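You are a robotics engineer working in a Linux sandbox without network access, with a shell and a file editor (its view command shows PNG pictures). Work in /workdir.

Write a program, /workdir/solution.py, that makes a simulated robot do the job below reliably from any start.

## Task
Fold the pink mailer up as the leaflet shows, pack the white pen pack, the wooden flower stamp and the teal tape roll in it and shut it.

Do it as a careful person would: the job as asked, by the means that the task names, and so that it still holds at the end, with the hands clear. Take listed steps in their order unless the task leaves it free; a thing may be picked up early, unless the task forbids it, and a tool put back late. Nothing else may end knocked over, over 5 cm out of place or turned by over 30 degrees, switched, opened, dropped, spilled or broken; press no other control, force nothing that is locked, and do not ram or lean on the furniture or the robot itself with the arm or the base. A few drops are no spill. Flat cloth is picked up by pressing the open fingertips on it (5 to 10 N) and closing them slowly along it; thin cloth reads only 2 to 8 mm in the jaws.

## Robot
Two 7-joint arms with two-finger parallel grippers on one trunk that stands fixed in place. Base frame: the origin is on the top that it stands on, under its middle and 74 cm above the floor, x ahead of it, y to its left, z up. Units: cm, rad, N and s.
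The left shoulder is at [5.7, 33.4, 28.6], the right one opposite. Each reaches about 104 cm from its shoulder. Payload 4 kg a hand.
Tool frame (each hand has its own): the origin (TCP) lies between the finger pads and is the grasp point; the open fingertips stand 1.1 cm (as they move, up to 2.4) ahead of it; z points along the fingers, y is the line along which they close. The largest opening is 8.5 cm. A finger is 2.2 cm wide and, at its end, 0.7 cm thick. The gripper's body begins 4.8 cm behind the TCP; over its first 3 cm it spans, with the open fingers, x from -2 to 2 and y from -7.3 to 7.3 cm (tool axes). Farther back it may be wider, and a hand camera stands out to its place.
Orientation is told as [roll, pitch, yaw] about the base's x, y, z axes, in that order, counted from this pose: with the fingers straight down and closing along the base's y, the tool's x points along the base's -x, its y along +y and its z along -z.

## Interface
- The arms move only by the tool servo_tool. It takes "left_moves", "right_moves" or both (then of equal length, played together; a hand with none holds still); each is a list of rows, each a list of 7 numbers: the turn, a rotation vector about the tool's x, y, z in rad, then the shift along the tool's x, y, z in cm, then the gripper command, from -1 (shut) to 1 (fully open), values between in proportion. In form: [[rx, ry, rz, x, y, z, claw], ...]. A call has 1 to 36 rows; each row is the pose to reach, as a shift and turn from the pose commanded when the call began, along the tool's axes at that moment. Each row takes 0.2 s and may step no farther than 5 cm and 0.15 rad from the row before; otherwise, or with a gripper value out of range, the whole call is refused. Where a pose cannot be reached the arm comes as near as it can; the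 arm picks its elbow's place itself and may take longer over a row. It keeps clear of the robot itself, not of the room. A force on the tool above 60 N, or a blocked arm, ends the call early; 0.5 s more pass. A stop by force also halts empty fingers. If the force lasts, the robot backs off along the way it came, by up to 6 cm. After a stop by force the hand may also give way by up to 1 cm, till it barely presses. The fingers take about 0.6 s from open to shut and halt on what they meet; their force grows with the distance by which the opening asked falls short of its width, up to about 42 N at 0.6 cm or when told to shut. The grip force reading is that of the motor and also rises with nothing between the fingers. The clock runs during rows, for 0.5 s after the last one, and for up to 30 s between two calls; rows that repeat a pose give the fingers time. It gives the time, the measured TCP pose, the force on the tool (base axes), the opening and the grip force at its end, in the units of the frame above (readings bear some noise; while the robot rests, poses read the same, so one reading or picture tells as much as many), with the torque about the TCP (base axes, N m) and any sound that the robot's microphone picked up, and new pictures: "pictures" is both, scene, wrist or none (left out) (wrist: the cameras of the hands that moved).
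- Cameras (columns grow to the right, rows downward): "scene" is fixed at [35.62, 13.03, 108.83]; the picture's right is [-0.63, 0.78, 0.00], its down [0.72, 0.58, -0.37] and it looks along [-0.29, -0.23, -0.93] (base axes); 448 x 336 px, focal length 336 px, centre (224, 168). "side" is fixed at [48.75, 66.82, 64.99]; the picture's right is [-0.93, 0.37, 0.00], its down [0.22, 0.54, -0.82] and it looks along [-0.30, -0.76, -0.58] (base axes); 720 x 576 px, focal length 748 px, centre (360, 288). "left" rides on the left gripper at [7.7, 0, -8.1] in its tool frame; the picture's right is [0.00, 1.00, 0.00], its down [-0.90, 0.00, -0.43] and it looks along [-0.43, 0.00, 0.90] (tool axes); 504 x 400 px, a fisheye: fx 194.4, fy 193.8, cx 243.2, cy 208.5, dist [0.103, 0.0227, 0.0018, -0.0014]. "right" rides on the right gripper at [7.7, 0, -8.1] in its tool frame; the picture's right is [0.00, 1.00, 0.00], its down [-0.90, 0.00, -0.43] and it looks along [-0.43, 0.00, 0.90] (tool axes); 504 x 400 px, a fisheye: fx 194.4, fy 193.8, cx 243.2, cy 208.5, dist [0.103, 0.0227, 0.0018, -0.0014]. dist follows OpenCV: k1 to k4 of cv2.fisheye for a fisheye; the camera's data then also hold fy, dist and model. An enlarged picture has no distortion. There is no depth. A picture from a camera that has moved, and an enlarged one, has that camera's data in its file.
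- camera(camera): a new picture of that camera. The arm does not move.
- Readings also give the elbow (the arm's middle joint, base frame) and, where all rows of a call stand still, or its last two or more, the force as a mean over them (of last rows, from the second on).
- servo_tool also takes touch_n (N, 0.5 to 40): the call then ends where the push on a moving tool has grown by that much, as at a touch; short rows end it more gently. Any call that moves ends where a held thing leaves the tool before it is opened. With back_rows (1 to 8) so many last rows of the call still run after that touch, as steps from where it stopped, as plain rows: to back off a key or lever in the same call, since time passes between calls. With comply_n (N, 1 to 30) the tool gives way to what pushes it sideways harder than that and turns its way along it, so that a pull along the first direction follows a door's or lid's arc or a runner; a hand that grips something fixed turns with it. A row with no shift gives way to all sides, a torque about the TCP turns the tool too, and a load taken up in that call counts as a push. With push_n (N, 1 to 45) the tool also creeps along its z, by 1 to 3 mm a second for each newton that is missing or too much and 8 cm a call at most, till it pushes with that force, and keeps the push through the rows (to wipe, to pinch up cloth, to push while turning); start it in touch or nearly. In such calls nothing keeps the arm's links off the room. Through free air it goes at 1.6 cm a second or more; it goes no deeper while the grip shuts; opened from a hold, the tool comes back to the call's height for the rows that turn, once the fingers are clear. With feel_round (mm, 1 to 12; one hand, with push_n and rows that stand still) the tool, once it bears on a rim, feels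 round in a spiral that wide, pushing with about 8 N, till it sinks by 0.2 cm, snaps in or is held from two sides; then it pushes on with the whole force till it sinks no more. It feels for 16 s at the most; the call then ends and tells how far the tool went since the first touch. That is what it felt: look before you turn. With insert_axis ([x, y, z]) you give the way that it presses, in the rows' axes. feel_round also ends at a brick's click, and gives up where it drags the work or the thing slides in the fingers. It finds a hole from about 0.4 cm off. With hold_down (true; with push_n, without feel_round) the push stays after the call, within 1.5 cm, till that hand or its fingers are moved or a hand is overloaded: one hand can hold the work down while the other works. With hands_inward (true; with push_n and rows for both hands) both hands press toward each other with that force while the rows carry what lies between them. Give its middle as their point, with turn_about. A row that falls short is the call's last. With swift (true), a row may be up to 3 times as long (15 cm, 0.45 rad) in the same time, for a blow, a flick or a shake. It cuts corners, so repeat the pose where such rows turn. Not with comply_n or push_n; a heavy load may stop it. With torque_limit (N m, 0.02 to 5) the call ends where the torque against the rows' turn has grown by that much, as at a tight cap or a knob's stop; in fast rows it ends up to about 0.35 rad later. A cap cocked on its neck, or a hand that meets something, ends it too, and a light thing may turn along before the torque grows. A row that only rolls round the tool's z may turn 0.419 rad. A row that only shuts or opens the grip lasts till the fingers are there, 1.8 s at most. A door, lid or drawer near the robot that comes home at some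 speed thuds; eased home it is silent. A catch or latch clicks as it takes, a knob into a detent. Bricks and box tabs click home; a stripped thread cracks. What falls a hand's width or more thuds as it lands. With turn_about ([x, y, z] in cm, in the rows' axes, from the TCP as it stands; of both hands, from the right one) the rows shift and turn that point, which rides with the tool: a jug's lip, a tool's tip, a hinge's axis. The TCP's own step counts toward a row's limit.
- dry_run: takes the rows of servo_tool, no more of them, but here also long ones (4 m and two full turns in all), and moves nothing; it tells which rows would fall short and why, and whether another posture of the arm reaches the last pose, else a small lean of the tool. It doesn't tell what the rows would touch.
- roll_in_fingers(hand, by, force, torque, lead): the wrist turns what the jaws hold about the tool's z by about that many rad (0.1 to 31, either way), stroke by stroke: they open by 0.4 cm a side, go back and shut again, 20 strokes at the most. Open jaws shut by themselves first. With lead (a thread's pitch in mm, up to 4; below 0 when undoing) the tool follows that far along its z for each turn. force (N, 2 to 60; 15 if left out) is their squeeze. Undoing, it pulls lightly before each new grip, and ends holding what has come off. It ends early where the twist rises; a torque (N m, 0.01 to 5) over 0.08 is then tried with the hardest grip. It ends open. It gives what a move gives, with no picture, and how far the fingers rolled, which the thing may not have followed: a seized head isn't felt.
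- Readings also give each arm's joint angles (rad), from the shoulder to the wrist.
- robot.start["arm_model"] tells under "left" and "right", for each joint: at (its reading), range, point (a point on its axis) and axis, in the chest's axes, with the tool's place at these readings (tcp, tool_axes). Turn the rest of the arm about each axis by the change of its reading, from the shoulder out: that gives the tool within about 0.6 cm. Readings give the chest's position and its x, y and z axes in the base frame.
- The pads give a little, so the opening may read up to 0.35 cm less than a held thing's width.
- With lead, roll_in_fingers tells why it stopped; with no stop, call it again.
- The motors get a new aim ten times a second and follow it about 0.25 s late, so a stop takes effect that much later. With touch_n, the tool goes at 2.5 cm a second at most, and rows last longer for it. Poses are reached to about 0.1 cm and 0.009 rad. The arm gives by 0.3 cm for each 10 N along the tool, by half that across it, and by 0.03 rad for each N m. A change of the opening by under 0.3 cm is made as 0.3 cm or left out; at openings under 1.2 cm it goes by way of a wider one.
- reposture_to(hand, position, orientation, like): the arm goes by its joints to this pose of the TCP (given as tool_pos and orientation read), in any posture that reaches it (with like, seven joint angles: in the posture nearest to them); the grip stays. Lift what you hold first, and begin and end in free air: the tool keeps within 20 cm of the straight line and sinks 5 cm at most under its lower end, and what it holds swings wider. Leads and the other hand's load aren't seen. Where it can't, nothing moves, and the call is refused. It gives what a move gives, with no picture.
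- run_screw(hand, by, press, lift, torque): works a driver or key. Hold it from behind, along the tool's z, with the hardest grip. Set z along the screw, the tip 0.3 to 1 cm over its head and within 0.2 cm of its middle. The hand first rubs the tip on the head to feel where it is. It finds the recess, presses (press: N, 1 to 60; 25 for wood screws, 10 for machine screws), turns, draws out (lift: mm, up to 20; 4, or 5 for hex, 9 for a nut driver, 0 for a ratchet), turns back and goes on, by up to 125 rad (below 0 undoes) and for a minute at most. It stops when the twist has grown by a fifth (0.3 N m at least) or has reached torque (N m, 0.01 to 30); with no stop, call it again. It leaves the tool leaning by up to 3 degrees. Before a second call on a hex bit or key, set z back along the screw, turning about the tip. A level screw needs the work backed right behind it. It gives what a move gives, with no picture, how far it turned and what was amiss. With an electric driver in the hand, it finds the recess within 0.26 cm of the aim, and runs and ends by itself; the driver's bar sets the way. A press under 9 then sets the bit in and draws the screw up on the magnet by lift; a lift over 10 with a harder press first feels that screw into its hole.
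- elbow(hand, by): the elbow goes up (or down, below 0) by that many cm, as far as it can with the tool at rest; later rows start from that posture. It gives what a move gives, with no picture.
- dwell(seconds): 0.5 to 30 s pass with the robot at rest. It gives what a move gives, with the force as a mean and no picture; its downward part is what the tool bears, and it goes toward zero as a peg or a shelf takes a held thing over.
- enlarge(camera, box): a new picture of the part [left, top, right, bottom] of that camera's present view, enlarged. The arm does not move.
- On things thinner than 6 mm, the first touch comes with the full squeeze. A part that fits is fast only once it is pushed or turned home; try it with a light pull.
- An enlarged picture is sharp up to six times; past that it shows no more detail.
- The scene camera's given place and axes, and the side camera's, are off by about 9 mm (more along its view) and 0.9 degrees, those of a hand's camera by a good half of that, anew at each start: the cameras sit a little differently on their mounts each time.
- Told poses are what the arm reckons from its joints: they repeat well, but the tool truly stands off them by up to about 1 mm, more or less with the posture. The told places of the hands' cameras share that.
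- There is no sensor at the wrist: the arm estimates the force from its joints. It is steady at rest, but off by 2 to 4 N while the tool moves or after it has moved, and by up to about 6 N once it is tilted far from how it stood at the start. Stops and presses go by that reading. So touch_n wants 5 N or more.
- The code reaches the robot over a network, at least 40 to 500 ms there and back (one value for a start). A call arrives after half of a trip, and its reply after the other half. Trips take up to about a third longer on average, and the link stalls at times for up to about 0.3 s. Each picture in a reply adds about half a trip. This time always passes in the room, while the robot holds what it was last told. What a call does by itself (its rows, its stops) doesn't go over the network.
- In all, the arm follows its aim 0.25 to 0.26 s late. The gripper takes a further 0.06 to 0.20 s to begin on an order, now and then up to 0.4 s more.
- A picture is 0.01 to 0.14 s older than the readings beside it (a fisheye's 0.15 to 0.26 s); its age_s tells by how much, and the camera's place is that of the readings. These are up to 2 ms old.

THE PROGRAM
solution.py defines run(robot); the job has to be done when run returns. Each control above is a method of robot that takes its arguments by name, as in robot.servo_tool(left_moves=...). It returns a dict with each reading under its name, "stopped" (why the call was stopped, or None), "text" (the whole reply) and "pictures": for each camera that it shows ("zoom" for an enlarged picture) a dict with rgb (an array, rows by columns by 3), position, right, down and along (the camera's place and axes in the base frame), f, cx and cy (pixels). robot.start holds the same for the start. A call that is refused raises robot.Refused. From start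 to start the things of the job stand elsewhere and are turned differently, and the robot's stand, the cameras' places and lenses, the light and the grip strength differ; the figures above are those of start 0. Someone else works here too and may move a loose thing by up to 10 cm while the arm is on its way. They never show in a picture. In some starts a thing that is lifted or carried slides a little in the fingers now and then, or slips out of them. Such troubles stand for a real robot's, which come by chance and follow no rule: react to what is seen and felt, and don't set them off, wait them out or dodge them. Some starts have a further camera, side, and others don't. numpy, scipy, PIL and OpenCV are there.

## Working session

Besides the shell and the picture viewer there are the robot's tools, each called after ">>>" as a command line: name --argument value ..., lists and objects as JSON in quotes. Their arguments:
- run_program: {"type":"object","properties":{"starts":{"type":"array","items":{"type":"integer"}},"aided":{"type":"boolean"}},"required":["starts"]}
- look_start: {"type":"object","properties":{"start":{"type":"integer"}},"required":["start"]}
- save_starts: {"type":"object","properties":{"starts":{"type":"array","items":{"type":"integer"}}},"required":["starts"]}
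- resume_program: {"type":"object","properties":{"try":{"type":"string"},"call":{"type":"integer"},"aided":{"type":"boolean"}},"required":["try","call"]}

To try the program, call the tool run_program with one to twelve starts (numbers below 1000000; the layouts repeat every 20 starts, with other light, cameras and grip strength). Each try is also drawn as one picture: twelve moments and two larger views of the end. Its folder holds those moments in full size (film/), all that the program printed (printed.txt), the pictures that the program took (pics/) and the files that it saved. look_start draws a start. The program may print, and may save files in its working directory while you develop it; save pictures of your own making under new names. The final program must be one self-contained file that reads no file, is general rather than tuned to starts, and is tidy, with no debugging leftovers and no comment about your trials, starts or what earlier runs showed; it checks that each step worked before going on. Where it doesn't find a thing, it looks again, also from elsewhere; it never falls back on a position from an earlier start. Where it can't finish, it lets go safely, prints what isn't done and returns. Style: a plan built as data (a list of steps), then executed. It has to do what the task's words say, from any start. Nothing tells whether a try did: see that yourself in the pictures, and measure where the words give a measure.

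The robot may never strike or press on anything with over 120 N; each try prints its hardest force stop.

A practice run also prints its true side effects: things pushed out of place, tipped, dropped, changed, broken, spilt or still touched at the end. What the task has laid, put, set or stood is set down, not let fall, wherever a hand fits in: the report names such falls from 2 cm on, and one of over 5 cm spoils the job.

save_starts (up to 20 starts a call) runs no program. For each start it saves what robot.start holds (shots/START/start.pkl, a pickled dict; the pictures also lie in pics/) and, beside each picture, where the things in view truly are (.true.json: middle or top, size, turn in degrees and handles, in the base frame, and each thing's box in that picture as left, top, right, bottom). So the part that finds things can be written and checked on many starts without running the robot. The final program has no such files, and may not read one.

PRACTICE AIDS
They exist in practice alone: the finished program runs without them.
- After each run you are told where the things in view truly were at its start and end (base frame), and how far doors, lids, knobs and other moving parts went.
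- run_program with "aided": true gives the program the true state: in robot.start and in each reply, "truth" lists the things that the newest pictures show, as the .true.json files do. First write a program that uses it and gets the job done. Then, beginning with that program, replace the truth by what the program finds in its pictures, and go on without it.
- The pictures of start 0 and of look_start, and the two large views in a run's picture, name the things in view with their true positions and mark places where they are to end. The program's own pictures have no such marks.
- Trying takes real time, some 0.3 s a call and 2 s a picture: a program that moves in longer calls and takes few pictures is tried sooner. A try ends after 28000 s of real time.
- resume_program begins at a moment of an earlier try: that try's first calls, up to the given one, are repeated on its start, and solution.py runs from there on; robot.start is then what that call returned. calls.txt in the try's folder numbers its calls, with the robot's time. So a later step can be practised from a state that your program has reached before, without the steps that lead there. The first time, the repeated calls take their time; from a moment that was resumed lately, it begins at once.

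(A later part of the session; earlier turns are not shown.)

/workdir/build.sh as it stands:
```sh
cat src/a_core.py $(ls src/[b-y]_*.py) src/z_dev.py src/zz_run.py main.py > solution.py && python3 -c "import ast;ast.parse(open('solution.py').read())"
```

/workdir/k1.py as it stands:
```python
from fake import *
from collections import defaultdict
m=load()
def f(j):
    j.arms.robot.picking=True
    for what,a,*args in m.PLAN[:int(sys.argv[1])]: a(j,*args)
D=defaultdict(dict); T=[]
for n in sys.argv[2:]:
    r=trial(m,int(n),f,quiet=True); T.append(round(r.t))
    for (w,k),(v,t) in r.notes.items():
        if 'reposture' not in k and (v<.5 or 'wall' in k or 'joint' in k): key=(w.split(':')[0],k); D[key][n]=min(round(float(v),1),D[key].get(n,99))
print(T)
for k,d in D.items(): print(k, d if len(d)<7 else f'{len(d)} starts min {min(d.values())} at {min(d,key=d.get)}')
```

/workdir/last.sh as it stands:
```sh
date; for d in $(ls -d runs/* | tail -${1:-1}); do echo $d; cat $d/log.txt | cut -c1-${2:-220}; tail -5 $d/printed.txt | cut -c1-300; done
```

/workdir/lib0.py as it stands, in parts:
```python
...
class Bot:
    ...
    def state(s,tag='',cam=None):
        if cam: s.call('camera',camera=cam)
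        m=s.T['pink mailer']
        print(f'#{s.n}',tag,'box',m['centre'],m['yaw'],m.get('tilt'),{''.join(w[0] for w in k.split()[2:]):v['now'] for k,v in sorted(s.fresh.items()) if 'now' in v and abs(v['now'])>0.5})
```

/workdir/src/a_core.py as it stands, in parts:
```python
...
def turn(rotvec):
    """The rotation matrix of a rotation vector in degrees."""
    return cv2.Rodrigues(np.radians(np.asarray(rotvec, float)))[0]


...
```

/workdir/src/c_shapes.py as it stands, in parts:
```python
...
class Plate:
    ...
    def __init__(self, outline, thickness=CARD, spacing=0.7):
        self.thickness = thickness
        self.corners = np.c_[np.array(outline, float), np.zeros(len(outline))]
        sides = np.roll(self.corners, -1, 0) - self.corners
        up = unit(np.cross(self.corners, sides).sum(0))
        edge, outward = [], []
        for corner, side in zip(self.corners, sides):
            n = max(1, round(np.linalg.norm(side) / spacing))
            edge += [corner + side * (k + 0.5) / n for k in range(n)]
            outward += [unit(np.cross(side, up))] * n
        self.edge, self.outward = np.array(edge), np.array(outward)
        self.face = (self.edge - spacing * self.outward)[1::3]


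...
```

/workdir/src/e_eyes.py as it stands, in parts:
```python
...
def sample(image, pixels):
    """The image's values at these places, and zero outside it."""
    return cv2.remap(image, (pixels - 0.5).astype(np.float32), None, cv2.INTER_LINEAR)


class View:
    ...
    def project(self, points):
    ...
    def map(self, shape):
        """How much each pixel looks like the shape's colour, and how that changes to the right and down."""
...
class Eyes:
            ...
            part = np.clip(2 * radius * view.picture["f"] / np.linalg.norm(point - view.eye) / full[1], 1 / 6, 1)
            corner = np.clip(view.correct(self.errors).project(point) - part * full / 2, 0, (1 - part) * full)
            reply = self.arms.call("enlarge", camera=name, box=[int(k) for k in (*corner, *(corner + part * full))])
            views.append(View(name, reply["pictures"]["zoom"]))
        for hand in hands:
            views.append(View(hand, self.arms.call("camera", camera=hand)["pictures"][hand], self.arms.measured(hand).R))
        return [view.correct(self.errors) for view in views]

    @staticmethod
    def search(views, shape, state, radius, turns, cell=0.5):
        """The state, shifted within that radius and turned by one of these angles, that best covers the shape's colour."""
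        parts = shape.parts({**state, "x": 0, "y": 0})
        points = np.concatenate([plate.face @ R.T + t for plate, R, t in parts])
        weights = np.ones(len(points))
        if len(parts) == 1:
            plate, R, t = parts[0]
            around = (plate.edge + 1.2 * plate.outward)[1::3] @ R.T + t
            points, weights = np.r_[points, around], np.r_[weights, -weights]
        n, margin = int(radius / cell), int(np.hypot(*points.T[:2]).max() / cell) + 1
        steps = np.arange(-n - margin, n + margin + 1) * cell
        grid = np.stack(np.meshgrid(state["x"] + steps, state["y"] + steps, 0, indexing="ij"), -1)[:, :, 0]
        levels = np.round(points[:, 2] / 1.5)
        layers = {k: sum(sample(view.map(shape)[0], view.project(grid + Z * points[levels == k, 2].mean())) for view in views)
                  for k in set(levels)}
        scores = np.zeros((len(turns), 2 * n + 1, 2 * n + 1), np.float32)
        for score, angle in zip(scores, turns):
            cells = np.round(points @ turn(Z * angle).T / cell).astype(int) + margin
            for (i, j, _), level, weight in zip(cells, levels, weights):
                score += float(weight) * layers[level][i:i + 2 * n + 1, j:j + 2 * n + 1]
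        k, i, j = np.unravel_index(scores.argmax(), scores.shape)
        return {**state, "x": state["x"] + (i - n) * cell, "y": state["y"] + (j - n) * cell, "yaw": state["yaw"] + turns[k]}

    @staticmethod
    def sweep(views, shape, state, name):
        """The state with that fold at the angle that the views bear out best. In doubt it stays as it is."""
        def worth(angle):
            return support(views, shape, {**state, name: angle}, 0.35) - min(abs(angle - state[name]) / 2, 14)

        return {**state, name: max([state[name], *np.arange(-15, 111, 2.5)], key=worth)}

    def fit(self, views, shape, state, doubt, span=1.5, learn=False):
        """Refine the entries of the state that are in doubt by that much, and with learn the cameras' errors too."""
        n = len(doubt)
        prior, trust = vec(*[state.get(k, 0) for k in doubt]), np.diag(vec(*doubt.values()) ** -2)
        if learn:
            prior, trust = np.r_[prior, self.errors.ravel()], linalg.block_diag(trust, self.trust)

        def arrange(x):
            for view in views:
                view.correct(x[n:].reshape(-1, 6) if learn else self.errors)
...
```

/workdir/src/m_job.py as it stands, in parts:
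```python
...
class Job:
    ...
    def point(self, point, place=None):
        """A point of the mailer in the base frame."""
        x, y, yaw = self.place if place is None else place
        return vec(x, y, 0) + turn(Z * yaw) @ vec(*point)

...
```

```bash
cd /workdir && grep FAIL runs/055_start200/log.txt | cut -c1-200; python3 - <<'E'
p='src/e_eyes.py'; s=open(p).read()
a=s.index('    @staticmethod\n    def search('); b=s.index('    @staticmethod\n    def sweep(')
s=s[:a]+'''    @staticmethod
    def search(views, shape, state, radius, turns, cell=0.5, count=1):
        """So many states, shifted within that radius and turned by one of these angles, that best cover the shape's colour.

        A shape of one piece has to stand out from what lies round it on every side.
        """
        parts = shape.parts({**state, "x": 0, "y": 0})
        points = np.concatenate([plate.face @ R.T + t for plate, R, t in parts])
        around = np.concatenate([plate.around @ R.T + t for plate, R, t in parts])
        n, margin = int(radius / cell), int(np.hypot(*around.T[:2]).max() / cell) + 1
        steps = np.arange(-n - margin, n + margin + 1) * cell
        grid = np.stack(np.meshgrid(state["x"] + steps, state["y"] + steps, 0, indexing="ij"), -1)[:, :, 0]
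        levels = np.round(points[:, 2] / 1.5)
        layers = {k: np.array([sample(view.map(shape)[0], view.project(grid + Z * points[levels == k, 2].mean())) for view in views])
                  for k in set(levels)}

        def colour(point, level):
            i, j = np.round(point[:2] / cell).astype(int) + margin
            return layers[level][:, i:i + 2 * n + 1, j:j + 2 * n + 1]

        scores = np.zeros((len(turns), 2 * n + 1, 2 * n + 1))
        for k, angle in enumerate(turns):
            pairs = zip(points @ turn(-Z * angle), around @ turn(-Z * angle), levels)
            if len(parts) > 1:
                scores[k] = sum(colour(point, level) for point, _, level in pairs).sum(0)
            else:
                contrast = sum(np.clip(colour(point, level) - colour(beside, level), -0.3, 0.3) for point, beside, level in pairs)
                scores[k] = (contrast ** 3).sum(0)
        top = scores.max(0)
        peaks = sorted(zip(*np.nonzero(top == ndimage.maximum_filter(top, 9))), key=lambda ij: -top[ij])[:count]
        return [{**state, "x": state["x"] + (i - n) * cell, "y": state["y"] + (j - n) * cell,
                 "yaw": state["yaw"] + turns[scores[:, i, j].argmax()]} for i, j in peaks]

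'''+s[b:]
open(p,'w').write(s)
p='src/c_shapes.py'; s=open(p).read()
s=s.replace('''        self.face = (self.edge - spacing * self.outward)[1::3]
''','''        self.face, self.around = ((self.edge + by * self.outward)[1::3] for by in (-0.7, 1.2))
''')
open(p,'w').write(s)
E
sh build.sh; cat fake.py | head -40; python3 k1.py 30 2 | tail -5
```

```text
FAIL AttributeError("'str' object has no attribute 'get'") [('_dev_observe', 1109), ('observe', 628), ('<genexpr>', 628), ('fit', 449)]
"""Kinematic stand-in for the robot: reach, joint limits and clearances."""
import pickle, sys, json, glob, traceback, numpy as np, cv2
from scipy.spatial.transform import Rotation
DOWN = np.diag([-1., 1, -1])
rod = lambda v: cv2.Rodrigues(np.asarray(v, float))[0]
def line(a, b, r, name, step=1.5):
    a, b = np.array(a, float), np.array(b, float); n = int(np.linalg.norm(b - a) / step) + 1
    return [(name, a + (b - a) * t, r) for t in np.linspace(0, 1, n + 1)]
FIX = line((0,0,0),(0,0,2),5,'polebase') + line((-8,0,8),(3.5,0,8),2.6,'plate') + line((-.8,0,9),(-14,0,75),2.5,'pole',3)
class Fake:
    class Refused(Exception): pass
    def __init__(s, n, margin=1.0):
        st = pickle.load(open(f'shots/{n}/start.pkl', 'rb')); s.model = st['arm_model']; s.chest = np.array(st['chest position'])
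        s.truth = {}
        for f in glob.glob(f'shots/{n}/pics/*.true.json'):
            t = json.load(open(f)); t = t['things'] if isinstance(t, dict) else t
            s.truth.update({x['name']: x for x in t})
        if 'order board' not in s.truth: a, b = s.truth['white pen pack'], s.truth['teal tape roll']; s.truth['order board'] = {'name': 'order board', 'yaw': a['yaw'], 'centre': list(.6 * np.array(a['centre']) + .4 * np.array(b['centre']) - (0, .6, 0)), 'size': [13, 33, .9]}
        s.q = {h: np.array(st[h + '_joint angles']) for h in ('left', 'right')}; s.gap = {h: 8.5 for h in s.q}; s.t = 0; s.margin = margin
        s.cmd = {h: s.fk(h, s.q[h])[:2] for h in s.q}; s.start = {**st, **s.reply()}; s.notes = {}; s.diag = n % 20 in (2, 12, 15, 18); s.calls = 0; s.extra = None
    def fk(s, h, q):
        m = s.model[h]; R, t = np.eye(3), s.chest.copy(); P, A = [], []
        for p, a, d in zip(np.array(m['point']), np.array(m['axis']), q - m['at']):
            P.append(R @ p + t); A.append(R @ a); r = rod(a * d); t = t + R @ (p - r @ p); R = R @ r
        return R @ m['tcp'] + t, R @ np.array(m['tool_axes']).T, np.array(P), np.array(A)
    def ik(s, h, p, R, q):
        lim = np.array(s.model[h]['range'])
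        for _ in range(25):
            p0, R0, P, A = s.fk(h, q); e = np.r_[(p - p0) / 30, Rotation.from_matrix(R @ R0.T).as_rotvec()]
            if np.abs(e).max() < 3e-4: break
            J = np.vstack([np.cross(A, p0 - P).T / 30, A.T]); d = J.T @ np.linalg.solve(J @ J.T + 1e-4 * np.eye(6), e)
            stuck = ((q <= lim[:, 0]) & (d < 0)) | ((q >= lim[:, 1]) & (d > 0))
            if stuck.any(): J[:, stuck] = 0; d = J.T @ np.linalg.solve(J @ J.T + 1e-3 * np.eye(6), e)
            q = np.clip(q + d * min(1, .2 / np.abs(d).max()), lim[:, 0], lim[:, 1])
        return q, np.abs(e).max() * 30
    def balls(s, h):
        p, R, P, A = s.fk(h, s.q[h]); g = s.gap[h] / 2; tip = np.interp(s.gap[h], [0, 4, 8.5], [2.4, 2.2, 1.1]); L = []
        for k in (1, -1):
            L += line((0, k * (g + .3), tip - .8), (0, k * (g + 1.2), -2.5), .9, 'finger') + line((0, k * (g * .7 + 1.8), -2.8), (0, k * (4.7 + g * .25), -6.2), 1.6, 'knuckle')
        L += line((0, 0, -8.3), (0, 0, -12), 3.75, 'body') + line((0, 0, -14), (0, 0, -31), 4.5, 'body', 2.5) + [('camera', np.array([8.2, 0, -10.1]), 2.1), ('box', np.array([-3.3, 0, -10.6]), 2.)] + line((6.3, -3, -18), (6.3, 3, -18), 2.2, 'white')
('pry_front', 'L.camera~R.body') {'2': 0.4}
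('pry_front', 'L.camera~R.knuckle') {'2': 0.1}
('crease_back', 'L.body~R.knuckle') {'2': 0.3}
('raise_back', 'R joint6') {'2': 0.2}
('hold_front', 'R joint6') {'2': 4.9}
```

>>> run_program --starts '[202]' --aided true

```text
start 202: the program ran to its end; ended at 116 s after 93 calls; force stops 0; side effects: none; picture: runs/056_start202/film.png
truly, at the start (base frame, cm): pink mailer middle [22.9, -7.5, 0.2], turned 24.0 degrees; white pen pack middle [39.6, 27.8, 1.8], turned 35.0 degrees; pink mailer inside top [22.7, -7.1, 0.3], turned 24.0 degrees; wooden flower stamp middle [45.2, 16.2, 1.8], turned 125.0 degrees; teal tape roll middle [52.4, 11.8, 1.7], turned 35.0 degrees; pink mailer right front ear middle [36.7, -10.8, 0.2], turned to -0.0 degrees (shut 90.0, open 0.0); pink mailer right inner wall middle [41.9, 1.0, 0.2], turned to 0.0 degrees (shut 90.0, open 0.0); pink mailer right wall top middle [38.4, -0.6, 0.2], turned to 0.0 degrees (shut 90.0, open 0.0); pink mailer right outer wall middle [34.7, -2.2, 0.2], turned to -0.0 degrees (shut 90.0, open 0.0); pink mailer front wall middle [26.5, -15.5, 0.2], turned to -0.0 degrees (shut 90.0, open 0.0); order board middle [44.1, 21.3, 0.5], turned 35.0 degrees; pink mailer right back ear middle [29.6, 5.0, 0.2], turned to 0.0 degrees (shut 90.0, open 0.0); pink mailer back wall middle [19.3, 0.5, 0.2], turned to -0.0 degrees (shut 90.0, open 0.0); pink mailer right lid wing middle [25.7, 12.8, 0.2], turned to 0.0 degrees (shut 90.0, open 0.0); yellow t-shirt middle [26.4, 45.8, 2.2], its own corners (two of the hem, then the upper outer ends) [[31.6, 43.9, 0.3], [25.7, 45.6, 0.2], [28.4, 52.4, 0.1], [21.4, 34.5, 0.1]], the middle of its top edge [20.7, 46.5, 0.2], 22% lying open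; pink mailer left front ear middle [16.1, -20.0, 0.2], turned to -0.0 degrees (shut 90.0, open 0.0)
truly, at the end (base frame, cm): pink mailer middle [22.9, -7.5, 0.2], turned 24.0 degrees; white pen pack middle [39.5, 27.9, 1.8], turned 35.0 degrees; pink mailer inside top [22.7, -7.1, 0.3], turned 24.0 degrees; wooden flower stamp middle [46.3, 15.2, 1.8], turned 119.0 degrees; teal tape roll middle [48.3, 11.5, 1.7], turned 30.0 degrees; order board middle [44.1, 21.3, 0.5], turned 35.0 degrees; pink mailer right lid wing middle [25.7, 12.8, 0.2], turned to 0.0 degrees (shut 90.0, open 0.0); pink mailer right back ear middle [29.6, 5.0, 0.2], turned to 0.0 degrees (shut 90.0, open 0.0); pink mailer right inner wall middle [41.9, 1.0, 0.2], turned to 0.0 degrees (shut 90.0, open 0.0); pink mailer right wall top middle [38.4, -0.6, 0.2], turned to 0.0 degrees (shut 90.0, open 0.0); yellow t-shirt middle [26.4, 45.8, 2.2], its own corners (two of the hem, then the upper outer ends) [[31.6, 43.9, 0.3], [25.7, 45.6, 0.2], [28.4, 52.4, 0.1], [21.4, 34.5, 0.1]], the middle of its top edge [20.7, 46.5, 0.2], 22% lying open; pink mailer right outer wall middle [34.7, -2.2, 0.2], turned to -0.0 degrees (shut 90.0, open 0.0); pink mailer lid middle [15.7, 8.4, 0.2], turned to -0.0 degrees (shut 90.0, open 0.0); pink mailer tuck flap middle [12.4, 16.0, 0.2], turned to -0.0 degrees (shut 90.0, open 0.0); pink mailer right front ear middle [36.7, -10.8, 0.2], turned to -0.0 degrees (shut 90.0, open 0.0); pink mailer front wall middle [26.5, -15.5, 0.2], turned to -0.0 degrees (shut 90.0, open 0.0)
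truly, parts that move: pink mailer right front ear turns from 90 (shut) to 0 (open) degrees: -0 at the start, -0 to -0 on the way, -0 at the end; pink mailer right inner wall turns from 90 (shut) to 0 (open) degrees: 0 at the start, 0 to 0 on the way, 0 at the end; pink mailer right wall top turns from 90 (shut) to 0 (open) degrees: 0 at the start, 0 to 0 on the way, 0 at the end; pink mailer right outer wall turns from 90 (shut) to 0 (open) degrees: -0 at the start, -0 to -0 on the way, -0 at the end; pink mailer front wall turns from 90 (shut) to 0 (open) degrees: -0 at the start, -0 to -0 on the way, -0 at the end; pink mailer right back ear turns from 90 (shut) to 0 (open) degrees: 0 at the start, 0 to 0 on the way, 0 at the end; pink mailer back wall turns from 90 (shut) to 0 (open) degrees: -0 at the start, -0 to -0 on the way, -0 at the end; pink mailer right lid wing turns from 90 (shut) to 0 (open) degrees: 0 at the start, 0 to 0 on the way, 0 at the end
```

```bash
cd /workdir && sh last.sh 1 160 | grep -v '^#'
```

```text
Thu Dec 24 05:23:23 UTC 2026
runs/056_start202
  see#6 n=766 2.4s err(0.06,-0.38,-0.1) POSE!
  see#14 n=904 0.5s err(0.08,-0.08,-0.1)
-- wooden flower stamp
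EVENT #43 order slid [-0.32 -0.02 -0.93] tilt 0
-- teal tape roll
EVENT #51 tape moved [-2.6  0.   0. ] to z 1.7 yaw -2 tilt 0 hand 9 off
EVENT #52 tape moved [-1.2  0.   0. ] to z 1.7 yaw 0 tilt 0 hand 9 off
EVENT #61 flower moved [ 0.8 -0.9  0. ] to z 1.8 yaw 2 tilt 0 hand 5 off
EVENT #62 flower moved [ 0.5 -0.5  0. ] to z 1.8 yaw -6 tilt 0 hand 5 off
EVENT #62 tape moved [ 0.4 -0.6  0. ] to z 1.7 yaw -2 tilt 0 hand 3 off
EVENT #63 flower moved [-0.3  0.4  0. ] to z 1.8 yaw -2 tilt 0 hand 7 off
EVENT #63 tape moved [-0.5  0.3  0. ] to z 1.7 yaw -1 tilt 0 hand 6 off
-- white pen pack
EVENT #91 order slid [-0.06 -0.11 -0.91] tilt 0
real 234.86712527275085
```

>>> run_program --starts '[200,203,205,212,217,218]' --aided true

```text
start 200: the program ran to its end; ended at 101 s after 78 calls; force stops 0; side effects: none; picture: runs/057_start200/film.png
truly, at the start (base frame, cm): pink mailer middle [10.1, -16.1, 0.2], turned 94.0 degrees; white pen pack middle [5.1, 19.5, 1.8], turned 92.0 degrees; pink mailer inside top [9.7, -16.2, 0.3], turned 94.0 degrees; wooden flower stamp middle [18.0, 17.9, 1.8], turned -178.0 degrees; teal tape roll middle [25.5, 21.7, 1.7], turned 92.0 degrees; pink mailer front wall middle [18.8, -15.5, 0.2], turned to -0.0 degrees (shut 90.0, open 0.0); pink mailer right front ear middle [17.9, -4.3, 0.2], turned to -0.0 degrees (shut 90.0, open 0.0); pink mailer left front ear middle [19.5, -26.8, 0.2], turned to -0.0 degrees (shut 90.0, open 0.0); pink mailer right outer wall middle [9.1, -3.2, 0.2], turned to -0.0 degrees (shut 90.0, open 0.0)
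truly, at the end (base frame, cm): pink mailer middle [10.1, -16.1, 0.2], turned 94.0 degrees; white pen pack middle [5.1, 19.5, 1.8], turned 92.0 degrees; pink mailer inside top [9.7, -16.2, 0.3], turned 94.0 degrees; wooden flower stamp middle [18.0, 18.0, 1.8], turned -178.0 degrees; teal tape roll middle [25.5, 21.8, 1.7], turned 94.0 degrees; order board middle [13.1, 19.7, 0.5], turned 92.0 degrees; pink mailer right inner wall middle [8.6, 4.7, 0.2], turned to 0.0 degrees (shut 90.0, open 0.0); pink mailer right front ear middle [17.9, -4.3, 0.2], turned to -0.0 degrees (shut 90.0, open 0.0); pink mailer right wall top middle [8.8, 0.8, 0.2], turned to 0.0 degrees (shut 90.0, open 0.0); pink mailer right outer wall middle [9.1, -3.2, 0.2], turned to -0.0 degrees (shut 90.0, open 0.0); pink mailer front wall middle [18.8, -15.5, 0.2], turned to -0.0 degrees (shut 90.0, open 0.0); pink mailer right back ear middle [0.6, -5.5, 0.2], turned to 0.0 degrees (shut 90.0, open 0.0); pink mailer back wall middle [1.3, -16.8, 0.2], turned to -0.0 degrees (shut 90.0, open 0.0); pink mailer right lid wing middle [-8.0, -6.6, 0.2], turned to 0.0 degrees (shut 90.0, open 0.0)
truly, parts that move: pink mailer front wall turns from 90 (shut) to 0 (open) degrees: -0 at the start, -0 to -0 on the way, -0 at the end; pink mailer right front ear turns from 90 (shut) to 0 (open) degrees: -0 at the start, -0 to -0 on the way, -0 at the end; pink mailer left front ear turns from 90 (shut) to 0 (open) degrees: -0 at the start, -0 to -0 on the way, -0 at the end; pink mailer right outer wall turns from 90 (shut) to 0 (open) degrees: -0 at the start, -0 to -0 on the way, -0 at the end; pink mailer left outer wall turns from 90 (shut) to 0 (open) degrees: -0 at the start, -0 to -0 on the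 way, -0 at the end; pink mailer left wall top turns from 90 (shut) to 0 (open) degrees: 0 at the start, 0 to 0 on the way, 0 at the end; pink mailer left inner wall turns from 90 (shut) to 0 (open) degrees: 0 at the start, 0 to 0 on the way, 0 at the end; pink mailer left back ear turns from 90 (shut) to 0 (open) degrees: 0 at the start, 0 to 0 on the way, 0 at the end

start 203: the program ran to its end; ended at 133 s after 93 calls; force stops 0; side effects: none; picture: runs/057_start203/film.png
truly, at the start (base frame, cm): pink mailer middle [14.6, -15.4, 0.2], turned 54.0 degrees; white pen pack middle [1.2, 18.6, 1.8], turned 92.0 degrees; pink mailer inside top [14.2, -15.1, 0.3], turned 54.0 degrees; wooden flower stamp middle [14.1, 17.2, 1.8], turned -178.0 degrees; teal tape roll middle [21.6, 21.0, 1.7], turned 92.0 degrees; pink mailer right front ear middle [28.2, -11.3, 0.2], turned to -0.0 degrees (shut 90.0, open 0.0); pink mailer front wall middle [21.7, -20.5, 0.2], turned to -0.0 degrees (shut 90.0, open 0.0); pink mailer right wall top middle [24.5, -1.6, 0.2], turned to 0.0 degrees (shut 90.0, open 0.0); pink mailer right inner wall middle [26.8, 1.6, 0.2], turned to 0.0 degrees (shut 90.0, open 0.0); pink mailer right outer wall middle [22.2, -4.8, 0.2], turned to -0.0 degrees (shut 90.0, open 0.0)
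truly, at the end (base frame, cm): pink mailer middle [14.6, -15.4, 0.2], turned 54.0 degrees; white pen pack middle [1.1, 18.6, 1.8], turned 92.0 degrees; pink mailer inside top [14.2, -15.1, 0.3], turned 54.0 degrees; wooden flower stamp middle [14.1, 17.1, 1.8], turned -178.0 degrees; teal tape roll middle [21.6, 20.9, 1.7], turned 93.0 degrees; order board middle [9.2, 19.0, 0.5], turned 92.0 degrees; pink mailer right lid wing middle [6.9, 3.6, 0.2], turned to 0.0 degrees (shut 90.0, open 0.0); pink mailer right back ear middle [14.1, -1.2, 0.2], turned to 0.0 degrees (shut 90.0, open 0.0); pink mailer tuck flap middle [-6.3, -0.3, 0.2], turned to -0.0 degrees (shut 90.0, open 0.0); pink mailer lid middle [0.4, -5.2, 0.2], turned to -0.0 degrees (shut 90.0, open 0.0); yellow t-shirt middle [-18.7, 26.0, 2.2], its own corners (two of the hem, then the upper outer ends) [[-13.7, 28.3, 0.3], [-19.1, 25.4, 0.2], [-21.9, 32.2, 0.1], [-14.3, 14.5, 0.1]], the middle of its top edge [-23.2, 22.5, 0.2], 22% lying open; pink mailer right inner wall middle [26.8, 1.6, 0.2], turned to 0.0 degrees (shut 90.0, open 0.0); pink mailer right wall top middle [24.5, -1.6, 0.2], turned to 0.0 degrees (shut 90.0, open 0.0); pink mailer right outer wall middle [22.2, -4.8, 0.2], turned to -0.0 degrees (shut 90.0, open 0.0); pink mailer back wall middle [7.4, -10.2, 0.2], turned to -0.0 degrees (shut 90.0, open 0.0); pink mailer left lid wing middle [-5.9, -14.1, 0.2], turned to 0.0 degrees (shut 90.0, open 0.0)
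truly, parts that move: pink mailer right front ear turns from 90 (shut) to 0 (open) degrees: -0 at the start, -0 to -0 on the way, -0 at the end; pink mailer front wall turns from 90 (shut) to 0 (open) degrees: -0 at the start, -0 to -0 on the way, -0 at the end; pink mailer right wall top turns from 90 (shut) to 0 (open) degrees: 0 at the start, 0 to 0 on the way, 0 at the end; pink mailer right inner wall turns from 90 (shut) to 0 (open) degrees: 0 at the start, 0 to 0 on the way, 0 at the end; pink mailer right outer wall turns from 90 (shut) to 0 (open) degrees: -0 at the start, -0 to -0 on the way, -0 at the end; pink mailer left front ear turns from 90 (shut) to 0 (open) degrees: -0 at the start, -0 to -0 on the way, -0 at the end; pink mailer left outer wall turns from 90 (shut) to 0 (open) degrees: -0 at the start, -0 to -0 on the way, -0 at the end; pink mailer left wall top turns from 90 (shut) to 0 (open) degrees: 0 at the start, 0 to 0 on the way, 0 at the end

start 205: the program ran to its end; ended at 144 s after 93 calls; force stops 0; side effects: none; picture: runs/057_start205/film.png
truly, at the start (base frame, cm): pink mailer middle [20.2, -19.2, 0.2], turned 70.0 degrees; white pen pack middle [8.3, 13.9, 1.8], turned 98.0 degrees; pink mailer inside top [19.9, -19.1, 0.3], turned 70.0 degrees; wooden flower stamp middle [21.3, 13.6, 1.8], turned -172.0 degrees; teal tape roll middle [28.4, 18.1, 1.7], turned 98.0 degrees; pink mailer right inner wall middle [27.4, 0.4, 0.2], turned to 0.0 degrees (shut 90.0, open 0.0); pink mailer right wall top middle [26.1, -3.3, 0.2], turned to 0.0 degrees (shut 90.0, open 0.0); pink mailer right front ear middle [32.2, -11.6, 0.2], turned to -0.0 degrees (shut 90.0, open 0.0); pink mailer right outer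 wall middle [24.7, -7.0, 0.2], turned to -0.0 degrees (shut 90.0, open 0.0); pink mailer front wall middle [28.5, -22.2, 0.2], turned to -0.0 degrees (shut 90.0, open 0.0); order board middle [16.2, 15.0, 0.5], turned 98.0 degrees; pink mailer left front ear middle [24.5, -32.8, 0.2], turned to -0.0 degrees (shut 90.0, open 0.0); pink mailer right back ear middle [16.0, -5.6, 0.2], turned to 0.0 degrees (shut 90.0, open 0.0)
truly, at the end (base frame, cm): pink mailer middle [20.2, -19.2, 0.2], turned 70.0 degrees; white pen pack middle [8.1, 13.9, 1.8], turned 98.0 degrees; pink mailer inside top [19.9, -19.1, 0.3], turned 70.0 degrees; wooden flower stamp middle [21.3, 13.6, 1.8], turned -172.0 degrees; teal tape roll middle [28.5, 18.1, 1.7], turned 98.0 degrees; order board middle [16.2, 15.0, 0.5], turned 98.0 degrees; pink mailer right lid wing middle [7.7, -3.0, 0.2], turned to 0.0 degrees (shut 90.0, open 0.0); pink mailer right inner wall middle [27.4, 0.4, 0.2], turned to 0.0 degrees (shut 90.0, open 0.0); pink mailer right back ear middle [16.0, -5.6, 0.2], turned to 0.0 degrees (shut 90.0, open 0.0); pink mailer right wall top middle [26.1, -3.3, 0.2], turned to 0.0 degrees (shut 90.0, open 0.0); pink mailer right outer wall middle [24.7, -7.0, 0.2], turned to -0.0 degrees (shut 90.0, open 0.0); yellow t-shirt middle [-13.7, 21.0, 2.2], its own corners (two of the hem, then the upper outer ends) [[-8.7, 23.3, 0.3], [-14.1, 20.4, 0.2], [-16.9, 27.2, 0.1], [-9.3, 9.5, 0.1]], the middle of its top edge [-18.2, 17.5, 0.2], 22% lying open; pink mailer lid middle [3.9, -13.2, 0.2], turned to -0.0 degrees (shut 90.0, open 0.0); pink mailer tuck flap middle [-3.9, -10.3, 0.2], turned to -0.0 degrees (shut 90.0, open 0.0); pink mailer back wall middle [12.0, -16.2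, 0.2], turned to -0.0 degrees (shut 90.0, open 0.0); pink mailer right front ear middle [32.2, -11.6, 0.2], turned to -0.0 degrees (shut 90.0, open 0.0)
truly, parts that move: pink mailer right inner wall turns from 90 (shut) to 0 (open) degrees: 0 at the start, 0 to 0 on the way, 0 at the end; pink mailer right wall top turns from 90 (shut) to 0 (open) degrees: 0 at the start, 0 to 0 on the way, 0 at the end; pink mailer right front ear turns from 90 (shut) to 0 (open) degrees: -0 at the start, -0 to -0 on the way, -0 at the end; pink mailer right outer wall turns from 90 (shut) to 0 (open) degrees: -0 at the start, -0 to -0 on the way, -0 at the end; pink mailer front wall turns from 90 (shut) to 0 (open) degrees: -0 at the start, -0 to -0 on the way, -0 at the end; pink mailer left front ear turns from 90 (shut) to 0 (open) degrees: -0 at the start, -0 to -0 on the way, -0 at the end; pink mailer right back ear turns from 90 (shut) to 0 (open) degrees: 0 at the start, 0 to 0 on the way, 0 at the end; pink mailer left outer wall turns from 90 (shut) to 0 (open) degrees: -0 at the start, -0 to -0 on the way, -0 at the end

start 212: the program ran to its end; ended at 145 s after 87 calls; force stops 0; side effects: none; picture: runs/057_start212/film.png
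truly, at the start (base frame, cm): pink mailer middle [19.3, -5.6, 0.2], turned 23.0 degrees; white pen pack middle [58.1, 21.6, 1.8], turned -110.0 degrees; pink mailer inside top [19.2, -5.2, 0.3], turned 23.0 degrees; wooden flower stamp middle [46.7, 27.7, 1.8], turned -20.0 degrees; teal tape roll middle [38.3, 27.0, 1.7], turned -109.0 degrees; pink mailer right inner wall middle [38.5, 2.6, 0.2], turned to 0.0 degrees (shut 90.0, open 0.0); pink mailer right front ear middle [33.1, -9.1, 0.2], turned to -0.0 degrees (shut 90.0, open 0.0); pink mailer right wall top middle [35.0, 1.1, 0.2], turned to 0.0 degrees (shut 90.0, open 0.0); pink mailer right outer wall middle [31.3, -0.5, 0.2], turned to -0.0 degrees (shut 90.0, open 0.0); yellow t-shirt middle [26.4, 45.7, 2.2], its own corners (two of the hem, then the upper outer ends) [[31.6, 43.8, 0.3], [25.7, 45.6, 0.2], [28.5, 52.4, 0.1], [21.4, 34.5, 0.1]], the middle of its top edge [20.7, 46.5, 0.2], 22% lying open; order board middle [50.6, 24.3, 0.5], turned -110.0 degrees; pink mailer right back ear middle [26.3, 6.8, 0.2], turned to 0.0 degrees (shut 90.0, open 0.0); pink mailer front wall middle [22.8, -13.7, 0.2], turned to -0.0 degrees (shut 90.0, open 0.0); pink mailer back wall middle [15.9, 2.5, 0.2], turned to -0.0 degrees (shut 90.0, open 0.0); pink mailer right lid wing middle [22.5, 14.6, 0.2], turned to 0.0 degrees (shut 90.0, open 0.0); pink mailer left front ear middle [12.4, -18.0, 0.2], turned to -0.0 degrees (shut 90.0, open 0.0)
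truly, at the end (base frame, cm): pink mailer middle [19.3, -5.6, 0.2], turned 23.0 degrees; white pen pack middle [58.1, 21.5, 1.8], turned -110.0 degrees; pink mailer inside top [19.2, -5.2, 0.3], turned 23.0 degrees; wooden flower stamp middle [43.6, 28.2, 1.8], turned -27.0 degrees; teal tape roll middle [38.3, 27.0, 1.7], turned -108.0 degrees; order board middle [50.6, 24.3, 0.5], turned -110.0 degrees; pink mailer right inner wall middle [38.5, 2.6, 0.2], turned to 0.0 degrees (shut 90.0, open 0.0); pink mailer right wall top middle [35.0, 1.1, 0.2], turned to 0.0 degrees (shut 90.0, open 0.0); pink mailer right back ear middle [26.3, 6.8, 0.2], turned to 0.0 degrees (shut 90.0, open 0.0); pink mailer right lid wing middle [22.5, 14.6, 0.2], turned to 0.0 degrees (shut 90.0, open 0.0); pink mailer right outer wall middle [31.3, -0.5, 0.2], turned to -0.0 degrees (shut 90.0, open 0.0); pink mailer right front ear middle [33.1, -9.1, 0.2], turned to -0.0 degrees (shut 90.0, open 0.0); yellow t-shirt middle [26.4, 45.7, 2.2], its own corners (two of the hem, then the upper outer ends) [[31.6, 43.8, 0.3], [25.7, 45.6, 0.2], [28.5, 52.4, 0.1], [21.4, 34.5, 0.1]], the middle of its top edge [20.7, 46.5, 0.2], 22% lying open; pink mailer front wall middle [22.8, -13.7, 0.2], turned to -0.0 degrees (shut 90.0, open 0.0); pink mailer left front ear middle [12.4, -18.0, 0.2], turned to -0.0 degrees (shut 90.0, open 0.0); pink mailer back wall middle [15.9, 2.5, 0.2], turned to -0.0 degrees (shut 90.0, open 0.0)
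truly, parts that move: pink mailer right inner wall turns from 90 (shut) to 0 (open) degrees: 0 at the start, 0 to 0 on the way, 0 at the end; pink mailer right front ear turns from 90 (shut) to 0 (open) degrees: -0 at the start, -0 to -0 on the way, -0 at the end; pink mailer right wall top turns from 90 (shut) to 0 (open) degrees: 0 at the start, 0 to 0 on the way, 0 at the end; pink mailer right outer wall turns from 90 (shut) to 0 (open) degrees: -0 at the start, -0 to -0 on the way, -0 at the end; pink mailer right back ear turns from 90 (shut) to 0 (open) degrees: 0 at the start, 0 to 0 on the way, 0 at the end; pink mailer front wall turns from 90 (shut) to 0 (open) degrees: -0 at the start, -0 to -0 on the way, -0 at the end; pink mailer back wall turns from 90 (shut) to 0 (open) degrees: -0 at the start, -0 to -0 on the way, -0 at the end; pink mailer right lid wing turns from 90 (shut) to 0 (open) degrees: 0 at the start, 0 to 0 on the way, 0 at the end

start 217: the program ran to its end; ended at 81 s after 84 calls; force stops 0; side effects: pen pack is still touched; picture: runs/057_start217/film.png
truly, at the start (base frame, cm): pink mailer middle [24.4, -18.8, 0.2], turned 120.0 degrees; white pen pack middle [7.4, 19.0, 1.8], turned 85.0 degrees; pink mailer inside top [24.0, -19.0, 0.3], turned 120.0 degrees; wooden flower stamp middle [19.9, 15.8, 1.8], turned 175.0 degrees; teal tape roll middle [27.9, 18.6, 1.7], turned 85.0 degrees; pink mailer left front ear middle [37.5, -24.2, 0.2], turned to -0.0 degrees (shut 90.0, open 0.0); pink mailer front wall middle [32.0, -14.4, 0.2], turned to -0.0 degrees (shut 90.0, open 0.0); pink mailer left outer wall middle [30.8, -30.0, 0.2], turned to -0.0 degrees (shut 90.0, open 0.0); pink mailer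 left wall top middle [32.8, -33.5, 0.2], turned to 0.0 degrees (shut 90.0, open 0.0); pink mailer left inner wall middle [34.7, -36.9, 0.2], turned to 0.0 degrees (shut 90.0, open 0.0); pink mailer right front ear middle [26.3, -4.7, 0.2], turned to -0.0 degrees (shut 90.0, open 0.0); pink mailer left back ear middle [22.5, -32.8, 0.2], turned to 0.0 degrees (shut 90.0, open 0.0); pink mailer back wall middle [16.7, -23.1, 0.2], turned to -0.0 degrees (shut 90.0, open 0.0); pink mailer right outer wall middle [17.9, -7.5, 0.2], turned to -0.0 degrees (shut 90.0, open 0.0); order board middle [15.4, 18.3, 0.5], turned 85.0 degrees; pink mailer right wall top middle [15.9, -4.0, 0.2], turned to 0.0 degrees (shut 90.0, open 0.0)
truly, at the end (base frame, cm): pink mailer middle [24.4, -18.8, 0.2], turned 120.0 degrees; white pen pack middle [12.4, 18.1, 12.6], turned 66.0 degrees; pink mailer inside top [24.0, -19.0, 0.3], turned 120.0 degrees; wooden flower stamp middle [19.9, 15.8, 1.8], turned 175.0 degrees; teal tape roll middle [27.9, 18.6, 1.7], turned 85.0 degrees; order board middle [15.4, 18.3, 0.5], turned 85.0 degrees; yellow t-shirt middle [-13.7, 21.0, 2.2], its own corners (two of the hem, then the upper outer ends) [[-8.7, 23.3, 0.3], [-14.1, 20.4, 0.2], [-16.9, 27.2, 0.1], [-9.3, 9.5, 0.1]], the middle of its top edge [-18.2, 17.5, 0.2], 22% lying open; pink mailer right inner wall middle [14.0, -0.7, 0.2], turned to 0.0 degrees (shut 90.0, open 0.0); pink mailer right wall top middle [15.9, -4.0, 0.2], turned to 0.0 degrees (shut 90.0, open 0.0); pink mailer right outer wall middle [17.9, -7.5, 0.2], turned to -0.0 degrees (shut 90.0, open 0.0); pink mailer right front ear middle [26.3, -4.7, 0.2], turned to -0.0 degrees (shut 90.0, open 0.0); pink mailer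 right back ear middle [11.3, -13.3, 0.2], turned to 0.0 degrees (shut 90.0, open 0.0); pink mailer right lid wing middle [3.9, -17.9, 0.2], turned to 0.0 degrees (shut 90.0, open 0.0); pink mailer front wall middle [32.0, -14.4, 0.2], turned to -0.0 degrees (shut 90.0, open 0.0)
truly, parts that move: pink mailer left front ear turns from 90 (shut) to 0 (open) degrees: -0 at the start, -0 to -0 on the way, -0 at the end; pink mailer front wall turns from 90 (shut) to 0 (open) degrees: -0 at the start, -0 to -0 on the way, -0 at the end; pink mailer left outer wall turns from 90 (shut) to 0 (open) degrees: -0 at the start, -0 to -0 on the way, -0 at the end; pink mailer left wall top turns from 90 (shut) to 0 (open) degrees: 0 at the start, 0 to 0 on the way, 0 at the end; pink mailer left inner wall turns from 90 (shut) to 0 (open) degrees: 0 at the start, 0 to 0 on the way, 0 at the end; pink mailer right front ear turns from 90 (shut) to 0 (open) degrees: -0 at the start, -0 to -0 on the way, -0 at the end; pink mailer left back ear turns from 90 (shut) to 0 (open) degrees: 0 at the start, 0 to 0 on the way, 0 at the end; pink mailer back wall turns from 90 (shut) to 0 (open) degrees: -0 at the start, -0 to -0 on the way, -0 at the end

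start 218: the program ran to its end; ended at 132 s after 87 calls; force stops 0; side effects: none; picture: runs/057_start218/film.png
truly, at the start (base frame, cm): pink mailer middle [19.2, -3.5, 0.2], turned 39.0 degrees; white pen pack middle [54.0, 21.0, 1.8], turned -121.0 degrees; pink mailer inside top [18.9, -3.2, 0.3], turned 39.0 degrees; wooden flower stamp middle [44.1, 29.3, 1.8], turned -31.0 degrees; teal tape roll middle [35.7, 30.3, 1.7], turned -121.0 degrees; pink mailer right front ear middle [33.4, -3.1, 0.2], turned to -0.0 degrees (shut 90.0, open 0.0); pink mailer right wall top middle [32.4, 7.2, 0.2], turned to 0.0 degrees (shut 90.0, open 0.0); pink mailer right outer wall middle [29.3, 4.7, 0.2], turned to -0.0 degrees (shut 90.0, open 0.0); pink mailer right inner wall middle [35.4, 9.7, 0.2], turned to 0.0 degrees (shut 90.0, open 0.0); yellow t-shirt middle [26.4, 45.8, 2.2], its own corners (two of the hem, then the upper outer ends) [[31.6, 43.9, 0.3], [25.7, 45.6, 0.2], [28.4, 52.4, 0.1], [21.4, 34.5, 0.1]], the middle of its top edge [20.7, 46.5, 0.2], 22% lying open; pink mailer front wall middle [24.7, -10.3, 0.2], turned to -0.0 degrees (shut 90.0, open 0.0); pink mailer right back ear middle [22.5, 10.3, 0.2], turned to 0.0 degrees (shut 90.0, open 0.0); order board middle [47.2, 25.1, 0.5], turned -121.0 degrees; pink mailer back wall middle [13.6, 3.4, 0.2], turned to -0.0 degrees (shut 90.0, open 0.0); pink mailer right lid wing middle [16.7, 16.9, 0.2], turned to 0.0 degrees (shut 90.0, open 0.0); pink mailer left front ear middle [15.9, -17.3, 0.2], turned to -0.0 degrees (shut 90.0, open 0.0)
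truly, at the end (base frame, cm): pink mailer middle [19.2, -3.5, 0.2], turned 39.0 degrees; white pen pack middle [54.0, 21.0, 1.8], turned -121.0 degrees; pink mailer inside top [18.9, -3.2, 0.3], turned 39.0 degrees; wooden flower stamp middle [42.1, 29.0, 1.8], turned -19.0 degrees; teal tape roll middle [35.6, 30.3, 1.7], turned -122.0 degrees; order board middle [47.2, 25.1, 0.5], turned -121.0 degrees; pink mailer right inner wall middle [35.4, 9.7, 0.2], turned to 0.0 degrees (shut 90.0, open 0.0); pink mailer right wall top middle [32.4, 7.2, 0.2], turned to 0.0 degrees (shut 90.0, open 0.0); pink mailer right outer wall middle [29.3, 4.7, 0.2], turned to -0.0 degrees (shut 90.0, open 0.0); pink mailer right back ear middle [22.5, 10.3, 0.2], turned to 0.0 degrees (shut 90.0, open 0.0); pink mailer right front ear middle [33.4, -3.1, 0.2], turned to -0.0 degrees (shut 90.0, open 0.0); yellow t-shirt middle [26.4, 45.8, 2.2], its own corners (two of the hem, then the upper outer ends) [[31.6, 43.9, 0.3], [25.7, 45.6, 0.2], [28.4, 52.4, 0.1], [21.4, 34.5, 0.1]], the middle of its top edge [20.7, 46.5, 0.2], 22% lying open; pink mailer right lid wing middle [16.7, 16.9, 0.2], turned to 0.0 degrees (shut 90.0, open 0.0); pink mailer front wall middle [24.7, -10.3, 0.2], turned to -0.0 degrees (shut 90.0, open 0.0); pink mailer left front ear middle [15.9, -17.3, 0.2], turned to -0.0 degrees (shut 90.0, open 0.0); pink mailer back wall middle [13.6, 3.4, 0.2], turned to -0.0 degrees (shut 90.0, open 0.0)
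truly, parts that move: pink mailer right front ear turns from 90 (shut) to 0 (open) degrees: -0 at the start, -0 to -0 on the way, -0 at the end; pink mailer right wall top turns from 90 (shut) to 0 (open) degrees: 0 at the start, 0 to 0 on the way, 0 at the end; pink mailer right outer wall turns from 90 (shut) to 0 (open) degrees: -0 at the start, -0 to -0 on the way, -0 at the end; pink mailer right inner wall turns from 90 (shut) to 0 (open) degrees: 0 at the start, 0 to 0 on the way, 0 at the end; pink mailer front wall turns from 90 (shut) to 0 (open) degrees: -0 at the start, -0 to -0 on the way, -0 at the end; pink mailer right back ear turns from 90 (shut) to 0 (open) degrees: 0 at the start, 0 to 0 on the way, 0 at the end; pink mailer back wall turns from 90 (shut) to 0 (open) degrees: -0 at the start, -0 to -0 on the way, -0 at the end; pink mailer right lid wing turns from 90 (shut) to 0 (open) degrees: 0 at the start, 0 to 0 on the way, 0 at the end
```

```bash
cd /workdir && sh last.sh 6 260 | grep -v -e '^#' -e 'order slid' -e '^--' -e 'see#6 '
```

```text
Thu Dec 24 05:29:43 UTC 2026
runs/057_start200
  see#14 n=560 0.5s err(0.17,-0.18,0.2)
RETRY out of reach time_s: 99.3|left_tool_pos: [45.93, 35.99, 25.93]|left_orientation: [0.002, -0.258, -2.585]|left_wrist_force: [0.1, -1.4, -0.8]|left_ft_torque: [-0.04, -0.16, -0.02]|left_gripper_width: 6.43|left_grip_force: 0.0|left_joint angles: [0.122, 0.
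real 218.11098551750183
runs/057_start203
  see#14 n=759 0.5s err(0.12,0.13,0.1)
real 287.66782784461975
runs/057_start205
  see#14 n=790 0.5s err(0.14,-0.06,0.1)
EVENT #38 flower slid [0.07 0.03 0.45] tilt 1
EVENT #90 pen slid [0.01 0.04 0.27] tilt 2
real 299.9889407157898
runs/057_start212
  see#14 n=864 0.6s err(0.10,0.04,0.3)
EVENT #35 flower moved [-3.  -0.1  0. ] to z 1.8 yaw -2 tilt 0 hand 4 off
EVENT #64 flower slid [-0.23  0.02 -0.96] tilt 0
real 263.79698371887207
runs/057_start217
  see#14 n=841 0.5s err(0.06,0.07,-0.2)
RETRY out of reach time_s: 80.4|left_tool_pos: [45.99, 35.97, 26.0]|left_orientation: [-0.002, -0.263, -2.707]|left_wrist_force: [-0.3, 1.5, 0.0]|left_ft_torque: [-0.18, -0.01, -0.08]|left_gripper_width: 6.36|left_grip_force: 0.0|left_joint angles: [-0.374, 0.
real 193.32074856758118
runs/057_start218
  see#14 n=709 0.5s err(0.08,-0.07,0.2)
EVENT #35 flower moved [-3.5 -2.5  0.4] to z 2.2 yaw 14 tilt 14 hand 5 off
EVENT #36 flower moved [1.1 2.5 0.1] to z 2.3 yaw 1 tilt 17 hand 3 off
EVENT #37 flower moved [-0.2  0.1 -0.5] to z 1.8 yaw 0 tilt 0 hand 7 off
EVENT #44 flower moved [-0.1 -0.3 -0.4] to z 1.8 yaw -4 tilt 0 hand 4 off
EVENT #64 flower slid [-0.19 -0.01 -0.75] tilt 0
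real 254.24659872055054
```

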